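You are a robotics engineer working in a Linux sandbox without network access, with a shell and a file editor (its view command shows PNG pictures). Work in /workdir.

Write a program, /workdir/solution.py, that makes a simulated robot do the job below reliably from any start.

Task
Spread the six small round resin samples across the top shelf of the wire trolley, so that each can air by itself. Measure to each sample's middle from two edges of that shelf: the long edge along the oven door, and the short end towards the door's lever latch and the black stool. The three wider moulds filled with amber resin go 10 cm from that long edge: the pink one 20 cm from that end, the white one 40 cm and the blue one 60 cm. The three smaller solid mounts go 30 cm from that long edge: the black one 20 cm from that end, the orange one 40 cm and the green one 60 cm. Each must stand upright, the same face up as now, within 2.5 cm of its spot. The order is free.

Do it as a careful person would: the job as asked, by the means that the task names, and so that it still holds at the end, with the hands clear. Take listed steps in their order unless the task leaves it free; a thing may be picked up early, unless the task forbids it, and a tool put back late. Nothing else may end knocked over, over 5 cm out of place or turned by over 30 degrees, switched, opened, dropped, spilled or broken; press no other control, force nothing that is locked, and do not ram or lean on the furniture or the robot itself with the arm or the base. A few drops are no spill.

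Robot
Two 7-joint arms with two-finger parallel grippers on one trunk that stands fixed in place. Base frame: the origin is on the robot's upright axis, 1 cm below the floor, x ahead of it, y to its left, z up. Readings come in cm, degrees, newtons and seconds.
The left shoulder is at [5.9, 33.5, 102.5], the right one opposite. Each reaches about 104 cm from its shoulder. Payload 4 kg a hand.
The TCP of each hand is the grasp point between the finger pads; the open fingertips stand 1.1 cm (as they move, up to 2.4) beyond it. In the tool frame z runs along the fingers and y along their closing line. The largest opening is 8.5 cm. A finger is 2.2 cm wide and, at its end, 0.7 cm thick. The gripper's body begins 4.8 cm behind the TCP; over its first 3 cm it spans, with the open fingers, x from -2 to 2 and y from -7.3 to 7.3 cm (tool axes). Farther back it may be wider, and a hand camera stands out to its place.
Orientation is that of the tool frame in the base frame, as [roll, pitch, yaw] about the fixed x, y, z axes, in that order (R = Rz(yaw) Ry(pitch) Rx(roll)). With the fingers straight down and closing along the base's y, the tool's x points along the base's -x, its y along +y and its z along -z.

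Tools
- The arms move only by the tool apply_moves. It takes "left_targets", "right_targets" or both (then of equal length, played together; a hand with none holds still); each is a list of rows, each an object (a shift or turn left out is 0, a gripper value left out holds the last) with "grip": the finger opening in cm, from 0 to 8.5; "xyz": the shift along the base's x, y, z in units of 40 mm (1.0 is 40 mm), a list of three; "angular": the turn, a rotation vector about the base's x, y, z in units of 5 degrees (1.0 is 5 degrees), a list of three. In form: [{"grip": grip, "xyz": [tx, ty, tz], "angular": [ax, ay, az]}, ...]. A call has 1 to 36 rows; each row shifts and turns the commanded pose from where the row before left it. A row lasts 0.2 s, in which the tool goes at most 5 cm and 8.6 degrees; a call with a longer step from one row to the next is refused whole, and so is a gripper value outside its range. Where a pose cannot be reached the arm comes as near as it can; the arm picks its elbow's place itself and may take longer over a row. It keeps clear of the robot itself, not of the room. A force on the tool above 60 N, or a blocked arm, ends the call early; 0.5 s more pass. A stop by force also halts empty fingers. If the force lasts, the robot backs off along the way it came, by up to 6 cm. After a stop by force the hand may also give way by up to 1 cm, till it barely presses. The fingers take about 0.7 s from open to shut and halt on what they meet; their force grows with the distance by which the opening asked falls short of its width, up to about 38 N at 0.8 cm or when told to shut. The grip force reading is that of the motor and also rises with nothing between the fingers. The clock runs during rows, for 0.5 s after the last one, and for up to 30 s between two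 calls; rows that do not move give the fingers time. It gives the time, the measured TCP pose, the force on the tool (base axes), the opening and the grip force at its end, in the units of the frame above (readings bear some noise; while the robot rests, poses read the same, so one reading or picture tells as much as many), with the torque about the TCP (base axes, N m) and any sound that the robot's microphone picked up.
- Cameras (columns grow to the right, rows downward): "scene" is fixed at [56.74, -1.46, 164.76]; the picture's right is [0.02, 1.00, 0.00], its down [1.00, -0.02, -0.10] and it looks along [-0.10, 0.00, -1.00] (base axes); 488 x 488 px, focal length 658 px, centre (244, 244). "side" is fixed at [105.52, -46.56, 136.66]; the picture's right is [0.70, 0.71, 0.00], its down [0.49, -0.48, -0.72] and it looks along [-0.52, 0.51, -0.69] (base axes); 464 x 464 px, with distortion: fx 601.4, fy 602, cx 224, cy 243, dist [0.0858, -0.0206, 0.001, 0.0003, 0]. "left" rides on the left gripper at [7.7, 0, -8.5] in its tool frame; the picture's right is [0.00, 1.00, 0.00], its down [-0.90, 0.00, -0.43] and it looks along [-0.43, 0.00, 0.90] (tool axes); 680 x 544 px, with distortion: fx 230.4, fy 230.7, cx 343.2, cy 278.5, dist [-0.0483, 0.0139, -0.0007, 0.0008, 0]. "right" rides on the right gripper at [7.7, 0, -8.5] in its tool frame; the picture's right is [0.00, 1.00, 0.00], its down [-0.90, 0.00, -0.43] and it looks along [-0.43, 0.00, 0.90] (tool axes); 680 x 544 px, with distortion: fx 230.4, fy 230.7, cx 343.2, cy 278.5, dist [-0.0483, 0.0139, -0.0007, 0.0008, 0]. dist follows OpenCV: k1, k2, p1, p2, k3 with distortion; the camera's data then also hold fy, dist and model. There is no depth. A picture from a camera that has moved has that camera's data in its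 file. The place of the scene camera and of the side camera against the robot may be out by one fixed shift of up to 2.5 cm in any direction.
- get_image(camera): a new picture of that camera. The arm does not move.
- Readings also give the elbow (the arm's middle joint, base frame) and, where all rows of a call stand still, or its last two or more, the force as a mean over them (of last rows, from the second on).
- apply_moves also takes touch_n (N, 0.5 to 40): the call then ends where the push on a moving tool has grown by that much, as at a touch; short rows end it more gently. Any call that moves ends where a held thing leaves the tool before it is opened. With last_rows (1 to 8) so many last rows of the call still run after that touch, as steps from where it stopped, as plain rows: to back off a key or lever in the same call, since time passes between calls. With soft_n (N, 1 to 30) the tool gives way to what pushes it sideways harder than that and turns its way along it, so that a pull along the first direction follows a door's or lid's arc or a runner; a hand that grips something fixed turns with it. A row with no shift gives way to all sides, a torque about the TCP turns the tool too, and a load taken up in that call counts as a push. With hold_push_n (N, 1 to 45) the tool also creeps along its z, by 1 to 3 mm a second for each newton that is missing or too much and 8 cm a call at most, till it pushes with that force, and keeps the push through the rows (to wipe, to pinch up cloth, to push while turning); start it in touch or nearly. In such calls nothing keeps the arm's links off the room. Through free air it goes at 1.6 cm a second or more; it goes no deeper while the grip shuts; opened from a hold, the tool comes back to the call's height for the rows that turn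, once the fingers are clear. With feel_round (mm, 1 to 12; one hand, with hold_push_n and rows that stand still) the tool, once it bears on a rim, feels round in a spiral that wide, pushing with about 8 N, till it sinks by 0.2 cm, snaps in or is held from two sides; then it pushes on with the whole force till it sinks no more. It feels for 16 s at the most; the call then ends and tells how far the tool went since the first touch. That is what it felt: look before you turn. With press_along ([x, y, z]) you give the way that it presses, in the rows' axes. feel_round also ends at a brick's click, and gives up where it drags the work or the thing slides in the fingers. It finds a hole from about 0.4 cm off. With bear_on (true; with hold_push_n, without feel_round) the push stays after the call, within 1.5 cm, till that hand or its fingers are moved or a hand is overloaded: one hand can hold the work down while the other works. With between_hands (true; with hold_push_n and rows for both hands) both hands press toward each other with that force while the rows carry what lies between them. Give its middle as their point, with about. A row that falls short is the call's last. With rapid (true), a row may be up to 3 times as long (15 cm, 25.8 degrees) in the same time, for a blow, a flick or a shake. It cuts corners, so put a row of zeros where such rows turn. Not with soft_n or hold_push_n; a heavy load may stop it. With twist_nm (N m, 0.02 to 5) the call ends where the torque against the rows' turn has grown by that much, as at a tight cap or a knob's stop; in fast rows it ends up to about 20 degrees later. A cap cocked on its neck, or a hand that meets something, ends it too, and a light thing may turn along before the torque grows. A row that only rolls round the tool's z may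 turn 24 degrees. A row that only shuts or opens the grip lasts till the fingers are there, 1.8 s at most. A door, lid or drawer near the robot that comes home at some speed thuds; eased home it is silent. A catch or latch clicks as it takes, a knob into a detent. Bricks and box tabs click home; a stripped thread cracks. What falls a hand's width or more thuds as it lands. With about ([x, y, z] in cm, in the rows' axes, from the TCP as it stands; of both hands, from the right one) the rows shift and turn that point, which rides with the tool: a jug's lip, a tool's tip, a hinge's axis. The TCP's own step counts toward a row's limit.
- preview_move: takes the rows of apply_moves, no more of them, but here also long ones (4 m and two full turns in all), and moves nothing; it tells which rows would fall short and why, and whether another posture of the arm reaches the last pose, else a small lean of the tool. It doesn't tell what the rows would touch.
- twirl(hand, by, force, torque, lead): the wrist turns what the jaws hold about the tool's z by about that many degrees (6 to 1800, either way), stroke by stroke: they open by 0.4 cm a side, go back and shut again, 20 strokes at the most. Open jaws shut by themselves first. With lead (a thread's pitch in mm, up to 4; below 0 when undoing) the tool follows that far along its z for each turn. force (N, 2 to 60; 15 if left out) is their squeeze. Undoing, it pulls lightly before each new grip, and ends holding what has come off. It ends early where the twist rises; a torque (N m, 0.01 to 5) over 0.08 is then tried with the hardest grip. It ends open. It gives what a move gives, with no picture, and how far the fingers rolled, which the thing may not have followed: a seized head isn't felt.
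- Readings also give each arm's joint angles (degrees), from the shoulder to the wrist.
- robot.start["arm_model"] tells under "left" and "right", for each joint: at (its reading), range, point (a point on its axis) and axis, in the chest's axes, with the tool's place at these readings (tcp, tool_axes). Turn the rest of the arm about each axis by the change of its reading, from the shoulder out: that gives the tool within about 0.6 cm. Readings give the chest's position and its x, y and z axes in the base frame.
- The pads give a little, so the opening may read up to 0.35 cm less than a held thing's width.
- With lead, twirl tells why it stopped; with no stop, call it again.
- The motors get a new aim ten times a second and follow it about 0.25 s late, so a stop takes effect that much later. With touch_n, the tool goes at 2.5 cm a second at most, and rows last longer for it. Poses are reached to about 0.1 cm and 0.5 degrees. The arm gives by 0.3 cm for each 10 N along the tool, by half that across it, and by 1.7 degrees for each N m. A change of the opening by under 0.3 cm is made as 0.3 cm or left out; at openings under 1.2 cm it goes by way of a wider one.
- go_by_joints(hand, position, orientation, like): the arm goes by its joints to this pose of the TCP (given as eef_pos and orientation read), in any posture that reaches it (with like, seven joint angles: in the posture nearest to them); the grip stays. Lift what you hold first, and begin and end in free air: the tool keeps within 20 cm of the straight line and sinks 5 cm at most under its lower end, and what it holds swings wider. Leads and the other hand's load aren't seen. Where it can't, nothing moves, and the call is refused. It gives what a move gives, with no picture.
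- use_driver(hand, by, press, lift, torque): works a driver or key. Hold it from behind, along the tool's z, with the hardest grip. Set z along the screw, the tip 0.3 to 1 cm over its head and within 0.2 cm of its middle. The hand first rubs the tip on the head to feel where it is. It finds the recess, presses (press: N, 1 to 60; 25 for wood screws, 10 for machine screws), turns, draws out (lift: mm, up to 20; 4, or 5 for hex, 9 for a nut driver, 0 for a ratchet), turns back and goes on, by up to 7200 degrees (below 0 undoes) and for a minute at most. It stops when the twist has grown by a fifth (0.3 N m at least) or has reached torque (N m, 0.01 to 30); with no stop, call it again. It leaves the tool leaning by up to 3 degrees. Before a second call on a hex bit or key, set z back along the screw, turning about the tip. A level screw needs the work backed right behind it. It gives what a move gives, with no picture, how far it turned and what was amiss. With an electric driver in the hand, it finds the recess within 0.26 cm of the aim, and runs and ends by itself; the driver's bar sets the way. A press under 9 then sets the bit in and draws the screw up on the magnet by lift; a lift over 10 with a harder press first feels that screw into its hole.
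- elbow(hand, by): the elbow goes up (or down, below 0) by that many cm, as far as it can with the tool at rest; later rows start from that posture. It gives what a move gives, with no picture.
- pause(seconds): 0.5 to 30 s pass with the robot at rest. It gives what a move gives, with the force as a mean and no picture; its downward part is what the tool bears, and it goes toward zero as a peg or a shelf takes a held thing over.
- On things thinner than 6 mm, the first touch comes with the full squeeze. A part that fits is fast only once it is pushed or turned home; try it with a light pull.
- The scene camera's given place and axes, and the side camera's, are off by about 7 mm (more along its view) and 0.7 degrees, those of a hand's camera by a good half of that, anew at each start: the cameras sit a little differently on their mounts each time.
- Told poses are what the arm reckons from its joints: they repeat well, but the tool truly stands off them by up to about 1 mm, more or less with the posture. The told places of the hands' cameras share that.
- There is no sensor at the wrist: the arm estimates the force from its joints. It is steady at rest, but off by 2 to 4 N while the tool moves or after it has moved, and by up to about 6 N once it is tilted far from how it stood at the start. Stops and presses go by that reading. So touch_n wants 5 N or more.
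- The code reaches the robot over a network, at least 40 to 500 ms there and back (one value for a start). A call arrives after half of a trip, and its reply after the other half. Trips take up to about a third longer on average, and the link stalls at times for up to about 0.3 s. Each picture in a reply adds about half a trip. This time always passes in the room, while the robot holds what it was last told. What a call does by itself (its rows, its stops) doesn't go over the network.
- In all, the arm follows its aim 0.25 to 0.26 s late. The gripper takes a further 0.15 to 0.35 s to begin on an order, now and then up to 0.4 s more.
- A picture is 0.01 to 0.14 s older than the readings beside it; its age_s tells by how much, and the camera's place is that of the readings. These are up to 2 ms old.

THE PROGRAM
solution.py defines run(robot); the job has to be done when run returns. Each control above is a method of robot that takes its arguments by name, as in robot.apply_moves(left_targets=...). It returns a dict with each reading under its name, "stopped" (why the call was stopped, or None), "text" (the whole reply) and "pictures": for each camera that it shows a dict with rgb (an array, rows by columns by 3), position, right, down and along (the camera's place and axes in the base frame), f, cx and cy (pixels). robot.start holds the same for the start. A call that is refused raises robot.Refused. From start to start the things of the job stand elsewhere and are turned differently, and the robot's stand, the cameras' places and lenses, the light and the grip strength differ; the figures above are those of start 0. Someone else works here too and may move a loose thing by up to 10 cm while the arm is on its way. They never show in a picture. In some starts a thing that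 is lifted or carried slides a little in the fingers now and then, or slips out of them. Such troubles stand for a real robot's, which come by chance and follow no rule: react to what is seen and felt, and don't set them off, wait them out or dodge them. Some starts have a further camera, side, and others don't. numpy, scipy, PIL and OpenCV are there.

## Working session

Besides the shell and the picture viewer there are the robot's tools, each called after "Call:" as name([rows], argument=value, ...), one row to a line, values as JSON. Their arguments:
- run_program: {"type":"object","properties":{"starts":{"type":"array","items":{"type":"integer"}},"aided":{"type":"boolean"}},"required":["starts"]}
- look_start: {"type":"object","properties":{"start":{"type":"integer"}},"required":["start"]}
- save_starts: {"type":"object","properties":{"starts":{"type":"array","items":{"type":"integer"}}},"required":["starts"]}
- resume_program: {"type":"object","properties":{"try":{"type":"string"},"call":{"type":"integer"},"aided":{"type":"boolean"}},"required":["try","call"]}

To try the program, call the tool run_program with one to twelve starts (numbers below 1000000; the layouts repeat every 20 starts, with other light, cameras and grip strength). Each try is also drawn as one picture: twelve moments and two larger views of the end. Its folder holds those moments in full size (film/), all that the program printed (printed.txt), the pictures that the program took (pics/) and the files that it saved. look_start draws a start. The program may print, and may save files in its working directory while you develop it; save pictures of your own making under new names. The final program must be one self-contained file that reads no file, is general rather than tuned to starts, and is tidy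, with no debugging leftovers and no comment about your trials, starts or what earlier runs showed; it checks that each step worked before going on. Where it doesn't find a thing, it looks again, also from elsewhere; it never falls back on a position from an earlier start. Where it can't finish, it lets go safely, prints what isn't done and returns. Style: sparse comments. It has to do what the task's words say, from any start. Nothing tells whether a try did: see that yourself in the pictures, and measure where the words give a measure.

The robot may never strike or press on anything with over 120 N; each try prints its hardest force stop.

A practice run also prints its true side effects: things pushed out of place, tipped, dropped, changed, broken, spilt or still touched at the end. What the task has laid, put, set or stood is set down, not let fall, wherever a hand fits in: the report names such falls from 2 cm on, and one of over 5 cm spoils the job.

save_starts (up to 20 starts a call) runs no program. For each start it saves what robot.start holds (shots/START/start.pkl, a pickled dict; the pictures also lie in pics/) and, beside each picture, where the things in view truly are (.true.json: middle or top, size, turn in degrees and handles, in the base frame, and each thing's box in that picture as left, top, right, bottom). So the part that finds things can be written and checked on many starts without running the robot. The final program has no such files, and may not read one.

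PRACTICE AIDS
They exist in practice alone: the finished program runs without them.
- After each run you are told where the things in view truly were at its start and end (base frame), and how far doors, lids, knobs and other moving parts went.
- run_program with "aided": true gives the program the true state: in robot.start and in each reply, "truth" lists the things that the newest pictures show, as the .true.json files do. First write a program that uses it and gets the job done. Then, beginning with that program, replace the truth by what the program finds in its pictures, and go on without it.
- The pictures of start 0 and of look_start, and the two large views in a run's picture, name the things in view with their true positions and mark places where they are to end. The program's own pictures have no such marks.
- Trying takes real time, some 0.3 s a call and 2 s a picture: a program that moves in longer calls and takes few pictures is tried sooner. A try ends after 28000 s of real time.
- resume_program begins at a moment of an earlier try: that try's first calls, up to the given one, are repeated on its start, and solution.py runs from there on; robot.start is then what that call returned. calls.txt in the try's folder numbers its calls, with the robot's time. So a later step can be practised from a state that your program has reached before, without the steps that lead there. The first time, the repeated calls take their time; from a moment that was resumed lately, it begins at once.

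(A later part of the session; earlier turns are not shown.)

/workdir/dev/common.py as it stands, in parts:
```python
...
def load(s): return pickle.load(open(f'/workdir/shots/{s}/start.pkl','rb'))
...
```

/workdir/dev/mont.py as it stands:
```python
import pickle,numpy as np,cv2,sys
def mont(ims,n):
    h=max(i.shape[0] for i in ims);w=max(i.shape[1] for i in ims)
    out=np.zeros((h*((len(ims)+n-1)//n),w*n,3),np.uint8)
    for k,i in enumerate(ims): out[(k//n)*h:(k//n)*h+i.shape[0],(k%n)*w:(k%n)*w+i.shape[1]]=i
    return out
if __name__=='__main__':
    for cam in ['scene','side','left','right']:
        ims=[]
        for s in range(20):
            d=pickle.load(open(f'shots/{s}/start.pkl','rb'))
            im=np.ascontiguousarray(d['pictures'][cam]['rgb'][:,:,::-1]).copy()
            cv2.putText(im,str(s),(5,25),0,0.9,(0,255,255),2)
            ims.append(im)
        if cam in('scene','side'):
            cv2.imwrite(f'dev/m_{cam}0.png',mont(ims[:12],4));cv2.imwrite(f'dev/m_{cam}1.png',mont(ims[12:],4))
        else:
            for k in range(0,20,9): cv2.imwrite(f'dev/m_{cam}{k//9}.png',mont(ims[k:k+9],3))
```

```bash
cd /workdir/runs/002_start0; ls . pics film | head -80; grep -v "^\[{\|^{'stopped" printed.txt | cut -c1-230; head -20 calls.txt
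```

```text
.:
calls.txt
film
film.png
log.pkl
pics
printed.txt
solution.py

film:
00_0s.png
01_6s.png
02_15s.png
03_27s.png
04_34s.png
05_39s.png
06_45s.png
07_51s.png
08_57s.png
09_69s.png
10_75s.png
11_78s.png

pics:
000_left.json
000_left.png
000_right.json
000_right.png
000_scene.json
000_scene.png
000_side.json
000_side.png
003_left.json
003_left.png
004_right.json
004_right.png
007_right.json
007_right.png
011_right.json
011_right.png
014_right.json
014_right.png
017_right.json
017_right.png
019_right.json
019_right.png
021_right.json
021_right.png
025_right.json
025_right.png
031_right.json
031_right.png
034_right.json
034_right.png
036_right.json
036_right.png
038_right.json
038_right.png
041_right.json
041_right.png
044_right.json
044_right.png
051_right.json
051_right.png
053_right.json
053_right.png
055_right.json
055_right.png
058_right.json
058_right.png
060_right.json
060_right.png
064_right.json
064_right.png
070_right.json
070_right.png
left aim [57.1  14.09 89.5 ] got [57.06, 14.14, 89.43] [179.8, 0.0, -180.0] F [-1.7, 3.1, -1.2] gap 8.52 0.0 t 1.3 None []
t: 1.3
left_eef_pos: [57.06, 14.14, 89.43]
left_orientation: [179.8, 0.0, -180.0]
left_force: [-1.7, 3.1, -1.2]
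left_moment: [-0.46, -0.21, -0.02]
left_finger_gap: 8.52
left_finger_force: 0.0
left_joint angles: [1.5, 44.5, -35.4, 77.4, 26.4, 66.5, 140.3]
left_elbow: [35.18, 32.92, 132.81]
right_eef_pos: [48.34, -24.89, 84.47]
right_orientation: [179.9, 0.1, 180.0]
right_force: [0.1, -0.2, 0.0]
right_moment: [0.04, -0.01, -0.02]
right_finger_gap: 8.52
right_finger_force: 0.0
right_joint angles: [-18.0, 39.2, -43.7, 105.1, 34.8, 49.9, 137.4]
right_elbow: [30.8, -41.82, 135.32]
left joints allow a turn about the tool's z of: [50.0, -360.0]
chest position: [-0.01, 0.01, 102.48]
chest axes: [[1.0, 0.0, 0.0], [0.0, 1.0, 0.0], [0.0, 0.0, 1.0]]
dict_keys(['stopped', 'text', 't', 'left_eef_pos', 'left_orientation', 'left_force', 'left_moment', 'left_finger_gap', 'left_finger_force', 'left_joint angles', 'left_elbow', 'right_eef_pos', 'right_orientation', 'right_force', 'r
right aim [ 57.3  -29.91  89.5 ] got [57.3, -29.92, 89.46] [179.8, -0.1, -180.0] F [-0.7, -1.4, 0.4] gap 8.52 0.0 t 2.8 None []
taken dict_keys(['stopped', 'text', 'taken', 'truth', 'pictures'])
right aim [ 52.03 -27.93  67.5 ] got [53.71, -28.52, 74.7] [-179.9, 0.4, -119.0] F [0.0, -0.7, 0.7] gap 0.0 30.7 t 6.2 None []
right aim [ 52.03 -27.93  63.1 ] got [53.67, -28.54, 74.71] [-179.7, 0.1, -119.1] F [-0.2, -1.1, 0.3] gap 0.0 30.7 t 7.5 None []
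right aim [ 52.03 -27.93  60.7 ] got [52.27, -31.13, 68.86] [-178.0, -0.2, -117.6] F [-1.0, -1.1, 1.6] gap 0.0 30.3 t 15.4 None []
t: 15.4
left_eef_pos: [57.06, 14.13, 89.53]
left_orientation: [-180.0, 0.0, -180.0]
left_force: [-1.4, 2.3, -1.6]
left_moment: [-0.38, -0.18, -0.05]
left_finger_gap: 8.52
left_finger_force: 0.0
left_joint angles: [1.3, 44.4, -35.5, 77.4, 26.3, 66.5, 140.5]
left_elbow: [35.21, 32.99, 132.8]
right_eef_pos: [52.27, -31.13, 68.86]
right_orientation: [-178.0, -0.2, -117.6]
right_force: [-1.0, -1.1, 1.6]
right_moment: [0.28, -0.08, 0.07]
right_finger_gap: 0.0
right_finger_force: 30.3
right_joint angles: [-36.3, 85.0, -76.8, 103.5, 90.2, 76.4, 175.6]
right_elbow: [39.1, -58.6, 106.79]
right joints allow a turn about the tool's z of: [350.0, 0.0]
chest position: [-0.01, 0.01, 102.48]
chest axes: [[1.0, 0.0, 0.0], [0.0, 1.0, 0.0], [0.0, 0.0, 1.0]]
right aim [ 52.03 -27.93  67.5 ] got [52.26, -31.1, 68.87] [-178.0, -0.2, -117.6] F [-1.1, -0.8, 1.7] gap 0.0 30.7 t 16.6 None []
right aim [ 59.26 -19.9   73.5 ] got [59.24, -19.91, 73.47] [-179.7, -0.1, -179.7] F [-0.9, -0.3, 1.1] gap 8.52 0.1 t 19.2 None []
right aim [ 59.26 -19.9   66.5 ] got [59.29, -19.88, 66.47] [-179.8, -0.1, -179.5] F [-1.1, -1.2, 1.1] gap 5.64 0.0 t 20.8 None []
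right aim [ 59.26 -19.9   62.2 ] got [59.25, -19.91, 62.28] [179.7, 0.0, -179.6] F [-1.4, -1.5, 1.2] gap 5.64 0.0 t 22.9 None []
right aim [ 59.25 -19.91  62.28] got [59.22, -19.9, 62.29] [179.7, 0.0, -179.6] F [-1.3, -1.3, 1.3] gap 3.17 22.2 t 25.2 None []
right aim [ 59.26 -19.9   66.5 ] got [59.25, -19.88, 66.5] [-179.7, 0.1, -179.5] F [-0.6, -1.2, -0.5] gap 3.17 22.2 t 27.3 None []
right aim [ 48.79 -26.45  66.5 ] got [48.76, -26.48, 66.45] [179.8, 0.0, 179.9] F [-0.3, -0.1, 1.1] gap 3.17 22.1 t 29.1 None []
right aim [ 48.79 -26.45  63.  ] got [48.84, -26.41, 62.99] [179.9, -0.1, -179.6] F [-0.7, -2.1, 1.7] gap 3.17 21.8 t 30.9 None []
right aim [ 48.79 -26.45  61.7 ] got [48.87, -26.41, 62.29] [179.9, -0.1, -179.6] F [-1.6, -1.3, 1.6] gap 3.17 21.4 t 33.8 stopped in row 11 (right hand): the force on the tool changed by as much as was asked; the commanded pose n
t: 33.8
left_eef_pos: [57.06, 14.13, 89.52]
left_orientation: [-180.0, 0.0, -180.0]
left_force: [-2.0, 1.8, -1.3]
left_moment: [-0.31, -0.19, -0.09]
left_finger_gap: 8.52
left_finger_force: 0.2
left_joint angles: [1.3, 44.4, -35.5, 77.4, 26.3, 66.5, 140.5]
left_elbow: [35.21, 32.99, 132.8]
right_eef_pos: [48.87, -26.41, 62.29]
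right_orientation: [179.9, -0.1, -179.6]
right_force: [-1.6, -1.3, 1.6]
right_moment: [0.15, -0.19, 0.04]
right_finger_gap: 3.17
right_finger_force: 21.4
right_joint angles: [-30.6, 89.0, -68.7, 105.9, 95.0, 69.2, 104.4]
right_elbow: [41.69, -55.2, 103.79]
right joints allow a turn about the tool's z of: [280.0, -70.0]
chest position: [-0.01, 0.01, 102.48]
chest axes: [[1.0, 0.0, 0.0], [0.0, 1.0, 0.0], [0.0, 0.0, 1.0]]
stopped in row 11 (right hand): the force on the tool changed by as much as was asked; the commanded pose now lies on the row's line, as far along as the tool got
right aim [ 48.87 -26.41  62.29] got [48.87, -26.41, 62.29] [179.9, 0.0, -179.6] F [-1.5, -1.4, 1.4] gap 5.11 0.1 t 35.1 None []
right aim [ 48.79 -26.45  69.5 ] got [48.73, -26.5, 69.51] [-179.6, 0.1, 179.9] F [-1.1, -1.3, -0.3] gap 5.11 0.0 t 36.9 None []
right aim [ 59.21 -10.9   73.5 ] got [59.28, -10.9, 73.48] [179.9, -0.4, -179.7] F [-0.1, -1.7, -0.2] gap 8.52 0.0 t 39.4 None []
right aim [ 59.21 -10.9   66.5 ] got [59.16, -10.81, 66.43] [179.9, 0.3, -179.7] F [-0.9, -0.1, -0.1] gap 5.64 0.1 t 41.0 None []
right aim [ 59.21 -10.9   62.2 ] got [59.23, -10.93, 62.21] [179.9, 0.3, -179.7] F [-1.0, -0.4, 1.7] gap 5.64 0.1 t 43.0 None []
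right aim [ 59.23 -10.93  62.21] got [59.25, -10.92, 62.28] [179.8, -0.1, -179.7] F [-1.3, -0.1, 1.8] gap 3.17 22.9 t 45.4 None []
right aim [ 59.21 -10.9   66.5 ] got [59.22, -10.94, 66.46] [-179.7, -0.1, -179.7] F [-1.5, -0.3, 1.1] gap 3.17 22.3 t 47.5 None []
right aim [48.99 -6.45 66.5 ] got [48.92, -6.48, 66.52] [-179.9, 0.3, -179.7] F [-0.7, -0.7, 0.6] gap 3.12 22.0 t 49.1 None []
right aim [48.99 -6.45 63.  ] got [49.0, -6.44, 62.9] [179.9, 0.1, -179.7] F [0.3, -0.1, 2.4] gap 3.12 22.5 t 51.0 None []
right aim [48.99 -6.45 61.7 ] got [49.02, -6.43, 62.41] [179.9, 0.1, -179.7] F [1.1, -0.2, 3.0] gap 3.12 22.1 t 53.7 stopped in row 10 (right hand): the force on the tool changed by as much as was asked; the commanded pose now lie
t: 53.7
left_eef_pos: [57.06, 14.13, 89.53]
left_orientation: [-180.0, 0.0, -180.0]
left_force: [-2.5, 1.2, -1.2]
left_moment: [-0.18, -0.31, -0.07]
left_finger_gap: 8.52
left_finger_force: 0.0
left_joint angles: [1.3, 44.4, -35.5, 77.4, 26.3, 66.5, 140.5]
left_elbow: [35.21, 32.99, 132.8]
right_eef_pos: [49.02, -6.43, 62.41]
right_orientation: [179.9, 0.1, -179.7]
right_force: [1.1, -0.2, 3.0]
right_moment: [0.03, 0.22, 0.06]
right_finger_gap: 3.12
right_finger_force: 22.1
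right_joint angles: [-3.2, 89.8, -70.6, 91.2, 90.3, 70.5, 92.3]
right_elbow: [47.99, -36.29, 103.19]
right joints allow a turn about the tool's z of: [270.0, -80.0]
chest position: [-0.01, 0.01, 102.48]
chest axes: [[1.0, 0.0, 0.0], [0.0, 1.0, 0.0], [0.0, 0.0, 1.0]]
stopped in row 10 (right hand): the force on the tool changed by as much as was asked; the commanded pose now lies on the row's line, as far along as the tool got
right aim [49.02 -6.43 62.41] got [49.02, -6.43, 62.41] [179.9, 0.1, -179.7] F [1.1, -0.1, 2.4] gap 5.11 0.1 t 55.0 None []
right aim [48.99 -6.45 69.5 ] got [48.94, -6.47, 69.54] [179.9, -0.3, -179.6] F [-1.2, -1.5, -0.4] gap 5.11 0.1 t 56.7 None []
right aim [ 69.24 -16.35  73.5 ] got [69.29, -16.32, 73.38] [-179.8, -0.3, 180.0] F [-0.5, -0.2, 0.1] gap 8.52 0.1 t 59.3 None []
right aim [ 69.24 -16.35  66.5 ] got [69.25, -16.43, 66.51] [179.9, 0.3, -179.6] F [-1.5, -2.3, 1.8] gap 6.65 0.1 t 61.0 None []
right aim [ 69.24 -16.35  62.2 ] got [69.17, -16.22, 62.19] [179.9, 0.1, 179.9] F [-1.3, 0.1, 0.6] gap 6.65 0.0 t 63.1 None []
right aim [ 69.17 -16.22  62.19] got [69.26, -16.34, 62.25] [179.9, 0.1, 179.9] F [-1.6, 0.0, 0.0] gap 3.91 13.3 t 65.5 None []
right aim [ 69.24 -16.35  66.5 ] got [69.24, -16.27, 66.47] [179.9, -0.3, -179.7] F [-1.5, 0.4, 0.2] gap 3.91 13.7 t 67.5 None []
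right aim [ 69.79 -26.35  66.5 ] got [69.79, -26.34, 66.54] [179.9, 0.0, -179.6] F [-0.3, -1.1, 0.4] gap 3.91 14.4 t 69.0 None []
right aim [ 69.79 -26.35  63.  ] got [69.82, -26.34, 62.93] [-179.9, 0.0, -179.6] F [1.0, 0.4, 1.1] gap 3.91 13.9 t 70.8 None []
right aim [ 69.79 -26.35  61.7 ] got [69.84, -26.37, 62.27] [-179.9, 0.1, -179.6] F [0.4, 0.0, 2.3] gap 3.91 14.2 t 73.8 stopped in row 12 (right hand): the force on the tool changed by as much as was asked; the commanded pose now
t: 73.8
left_eef_pos: [57.06, 14.13, 89.53]
left_orientation: [-180.0, 0.0, -180.0]
left_force: [-2.5, 1.1, -0.9]
left_moment: [-0.16, -0.34, -0.08]
left_finger_gap: 8.52
left_finger_force: 0.1
left_joint angles: [1.3, 44.4, -35.5, 77.4, 26.3, 66.5, 140.5]
left_elbow: [35.21, 32.99, 132.8]
right_eef_pos: [69.84, -26.37, 62.27]
right_orientation: [-179.9, 0.1, -179.6]
right_force: [0.4, 0.0, 2.3]
right_moment: [0.03, 0.13, 0.01]
right_finger_gap: 3.91
right_finger_force: 14.2
right_joint angles: [-15.9, 92.6, -72.4, 55.5, 82.1, 74.1, 141.6]
right_elbow: [46.2, -45.49, 101.2]
right joints allow a turn about the tool's z of: [360.0, -30.0]
chest position: [-0.01, 0.01, 102.48]
chest axes: [[1.0, 0.0, 0.0], [0.0, 1.0, 0.0], [0.0, 0.0, 1.0]]
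stopped in row 12 (right hand): the force on the tool changed by as much as was asked; the commanded pose now lies on the row's line, as far along as the tool got
right aim [ 69.84 -26.37  62.27] got [69.84, -26.37, 62.27] [-179.9, 0.0, -179.6] F [0.6, 0.0, 2.0] gap 6.12 0.0 t 75.2 None []
right aim [ 69.79 -26.35  69.5 ] got [69.77, -26.38, 69.5] [-179.9, 0.2, 179.9] F [-1.2, 1.2, 0.2] gap 6.12 0.1 t 76.9 None []
1 1.3 s apply_moves
2 2.8 s apply_moves
3 3.0 s get_image
4 3.3 s get_image
5 6.2 s apply_moves
6 6.5 s get_image
7 7.5 s apply_moves
8 15.4 s apply_moves
9 15.6 s get_image
10 16.6 s apply_moves
11 19.2 s apply_moves
12 19.4 s get_image
13 20.8 s apply_moves
14 21.0 s get_image
15 22.9 s apply_moves
16 23.1 s get_image
17 25.2 s apply_moves
18 25.5 s get_image
19 27.3 s apply_moves
20 29.1 s apply_moves
```

View /workdir/runs/002_start0/film.png

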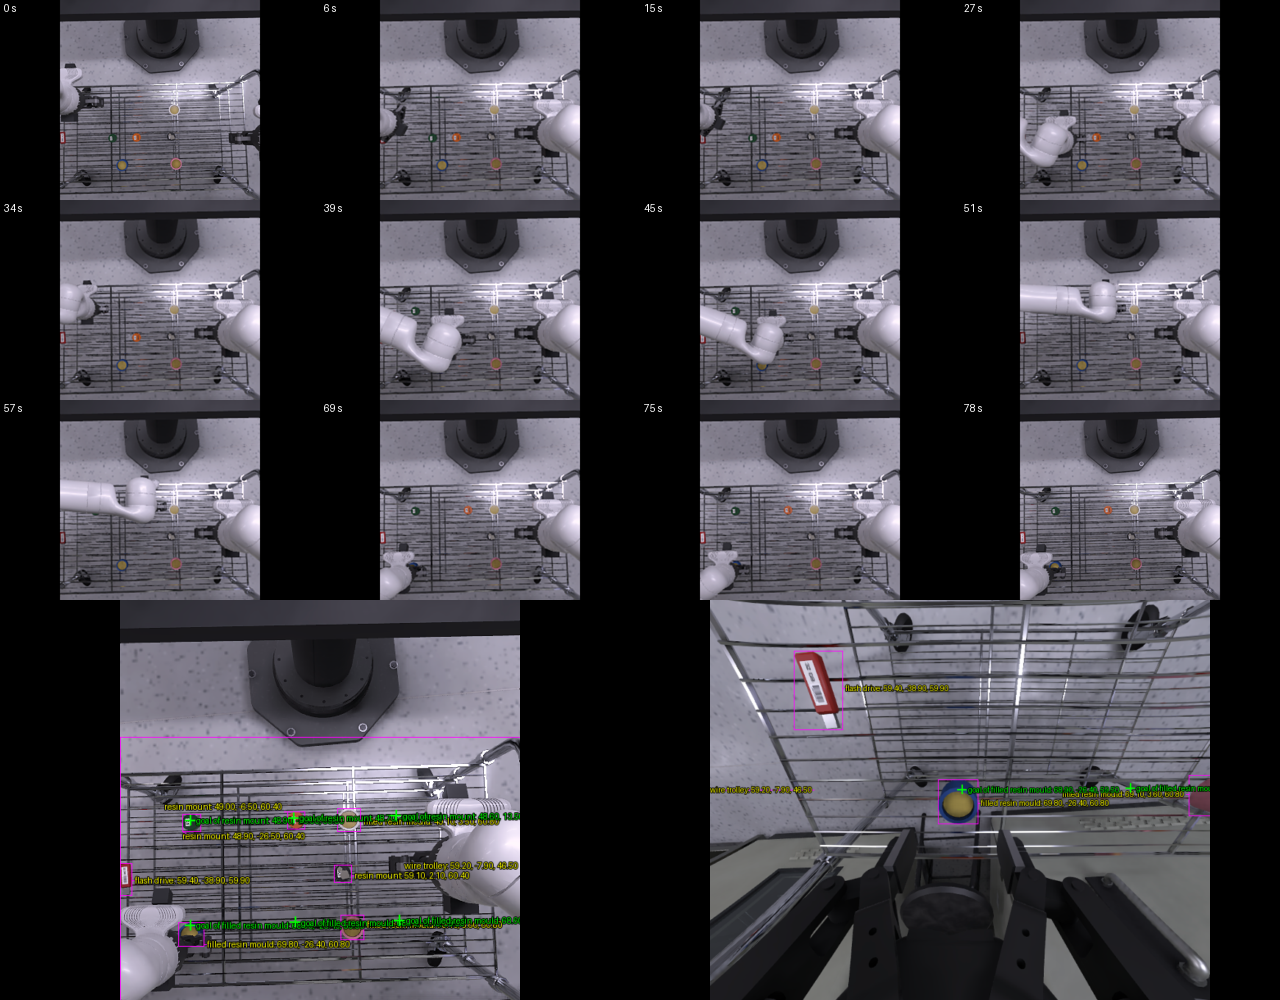

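```bash
cd /workdir/dev; python3 -c "
import pickle,cv2,numpy as np
from mont import mont
L=pickle.load(open('../runs/002_start0/log.pkl','rb'))
ims=[]
for tag,h,r,st in L:
    if tag in ('survey','green14','green7','greendown','greencarry','blue7','bluedown','bluecarry'):
        im=r['pictures'][h]['rgb'][:,:,::-1].copy();cv2.putText(im,tag,(5,25),0,.9,(0,255,255),2);ims.append(im)
cv2.imwrite('t.png',mont(ims,3))
"
```

```text
(no output)
```

View /workdir/dev/t.png

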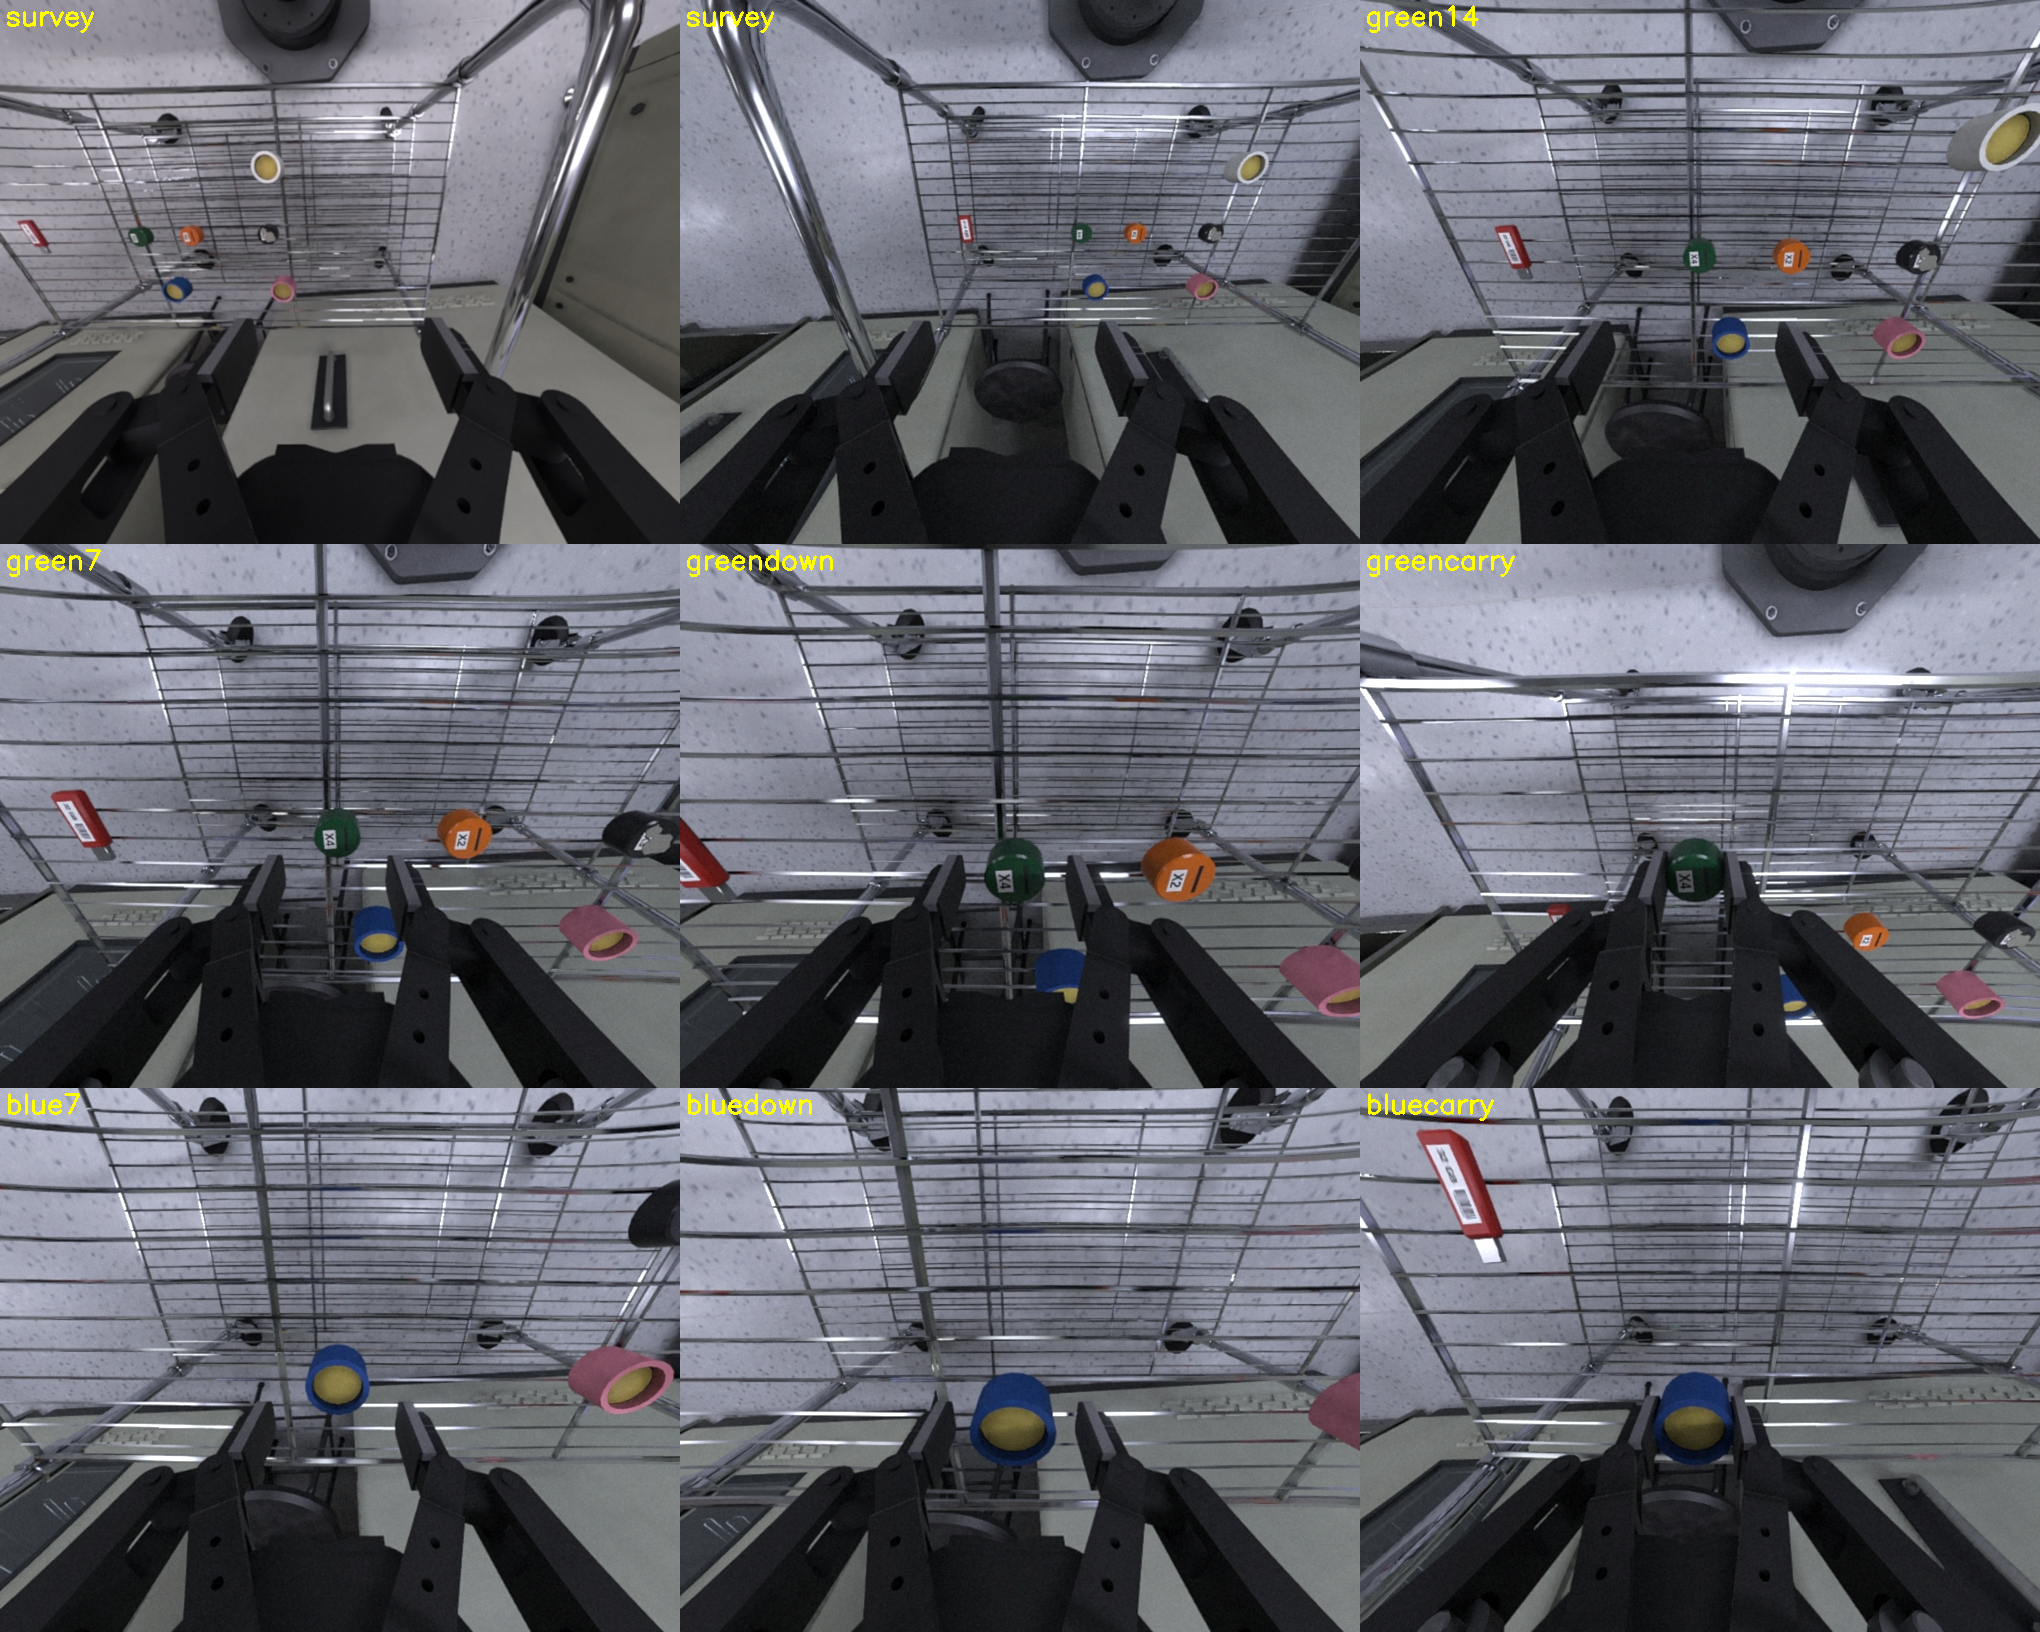

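```bash
cd /workdir; cat > solution.py <<'E'
import numpy as np, pickle
from scipy.spatial.transform import Rotation as Rot
DOWN=np.diag([-1.,1,-1])
LOC={'white':(-10,11.5),'pink':(10,11.5),'blue':(10,-8.5),'black':(0,10),'orange':(0,-3),'green':(0,-12)}
def ori(yaw,tilt=0): return Rot.from_euler('z',yaw,degrees=True).as_matrix()@Rot.from_euler('y',-tilt,degrees=True).as_matrix()@DOWN
def run(robot):
    st={'r':robot.start}; log=[]
    def pose(h):
        r=st['r']; return np.array(r[h+'_eef_pos']),Rot.from_euler('xyz',r[h+'_orientation'],degrees=True).as_matrix()
    def move(h,p=None,R=None,grip=None,step=3.,**kw):
        p0,R0=pose(h)
        p=p0 if p is None else np.array(p,float); R=R0 if R is None else R
        rv=Rot.from_matrix(R@R0.T).as_rotvec(degrees=True)
        n=int(min(36,max(1,np.ceil(np.linalg.norm(p-p0)/step),np.ceil(np.linalg.norm(rv)/7))))
        row={'xyz':((p-p0)/n/4).tolist(),'angular':(rv/n/5).tolist()}
        if grip is not None: row['grip']=grip
        r=robot.apply_moves(**{h+'_targets':[row]*n},**kw); st['r']=r
        p1,R1=pose(h)
        S=np.array([5.9,33.5 if h=='left' else -33.5,102.5])
        print(h,'aim',p.round(1),'err %.2f %.1f'%(np.linalg.norm(p1-p),np.degrees(Rot.from_matrix(R1@R.T).magnitude())),'wd %.1f'%np.linalg.norm(p-31*R[:,2]-S),r[h+'_joint angles'],r[h+'_elbow'],r['t'],r['stopped'])
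        return r
    def pic(h,tag):
        r=robot.get_image(camera=h); log.append((tag,h,r['pictures'][h],{k:v for k,v in st['r'].items() if k not in('pictures','truth')})); return r
    T=robot.start['truth']
    sh=[t for t in T if 'top shelf' in t['name']][0]
    c=np.array(sh['top']);yaw=sh['yaw']
    Rs=Rot.from_euler('z',yaw,degrees=True).as_matrix()
    W=lambda u,v,z: c+Rs@np.array([u,v,z])
    for h in('left','right'): log.append(('start',h,robot.start['pictures'][h],{k:v for k,v in robot.start.items() if k not in('pictures','truth')}))
    def az(h,p): return np.degrees(np.arctan2(p[1]-(33.5 if h=='left' else -33.5),p[0]-5.9))
    def park(h):
        s=1 if h=='left' else -1
        p,R=pose(h); move(h,[p[0]-(5 if p[0]>62 else 0),p[1],max(p[2],c[2]+30)])
        move(h,[45,s*48,c[2]+34],ori(s*25)); pic(h,'park')
    for h in('left','right'): park(h)
    for h,s in(('left',1),('right',-1)):
        p=W(-4,s*20,30); move(h,p,ori(az(h,p)+s*20)); pic(h,'survey')
        p=W(-5,s*22,16); move(h,p,ori(yaw+s*90)); pic(h,'turn')
        p=W(-5,s*18,14); move(h,p,ori(yaw+s*90,-20)); pic(h,'turnback')
        p=W(0,s*18,14); move(h,p,ori(az(h,p)+s*20,25)); pic(h,'tilt')
        for n,(u,v) in LOC.items():
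            if v*s<0: continue
            S=np.array([5.9,s*33.5,102.5])
            for tilt in (0,10,20,25,30,35):
                R=ori(az(h,W(u,v,0))+s*20,tilt)
                if np.linalg.norm(W(u,v,1)-32.5*R[:,2]-S)<71: break
            for dz in (7.5,1.5):
                p=W(u,v,dz)-1.5*R[:,2]
                move(h,p,R,grip=6.5); pic(h,n+str(dz))
            move(h,p+[0,0,6],R)
        park(h)
    pickle.dump((log,T),open('log.pkl','wb'))
E
```

```text
(no output)
```

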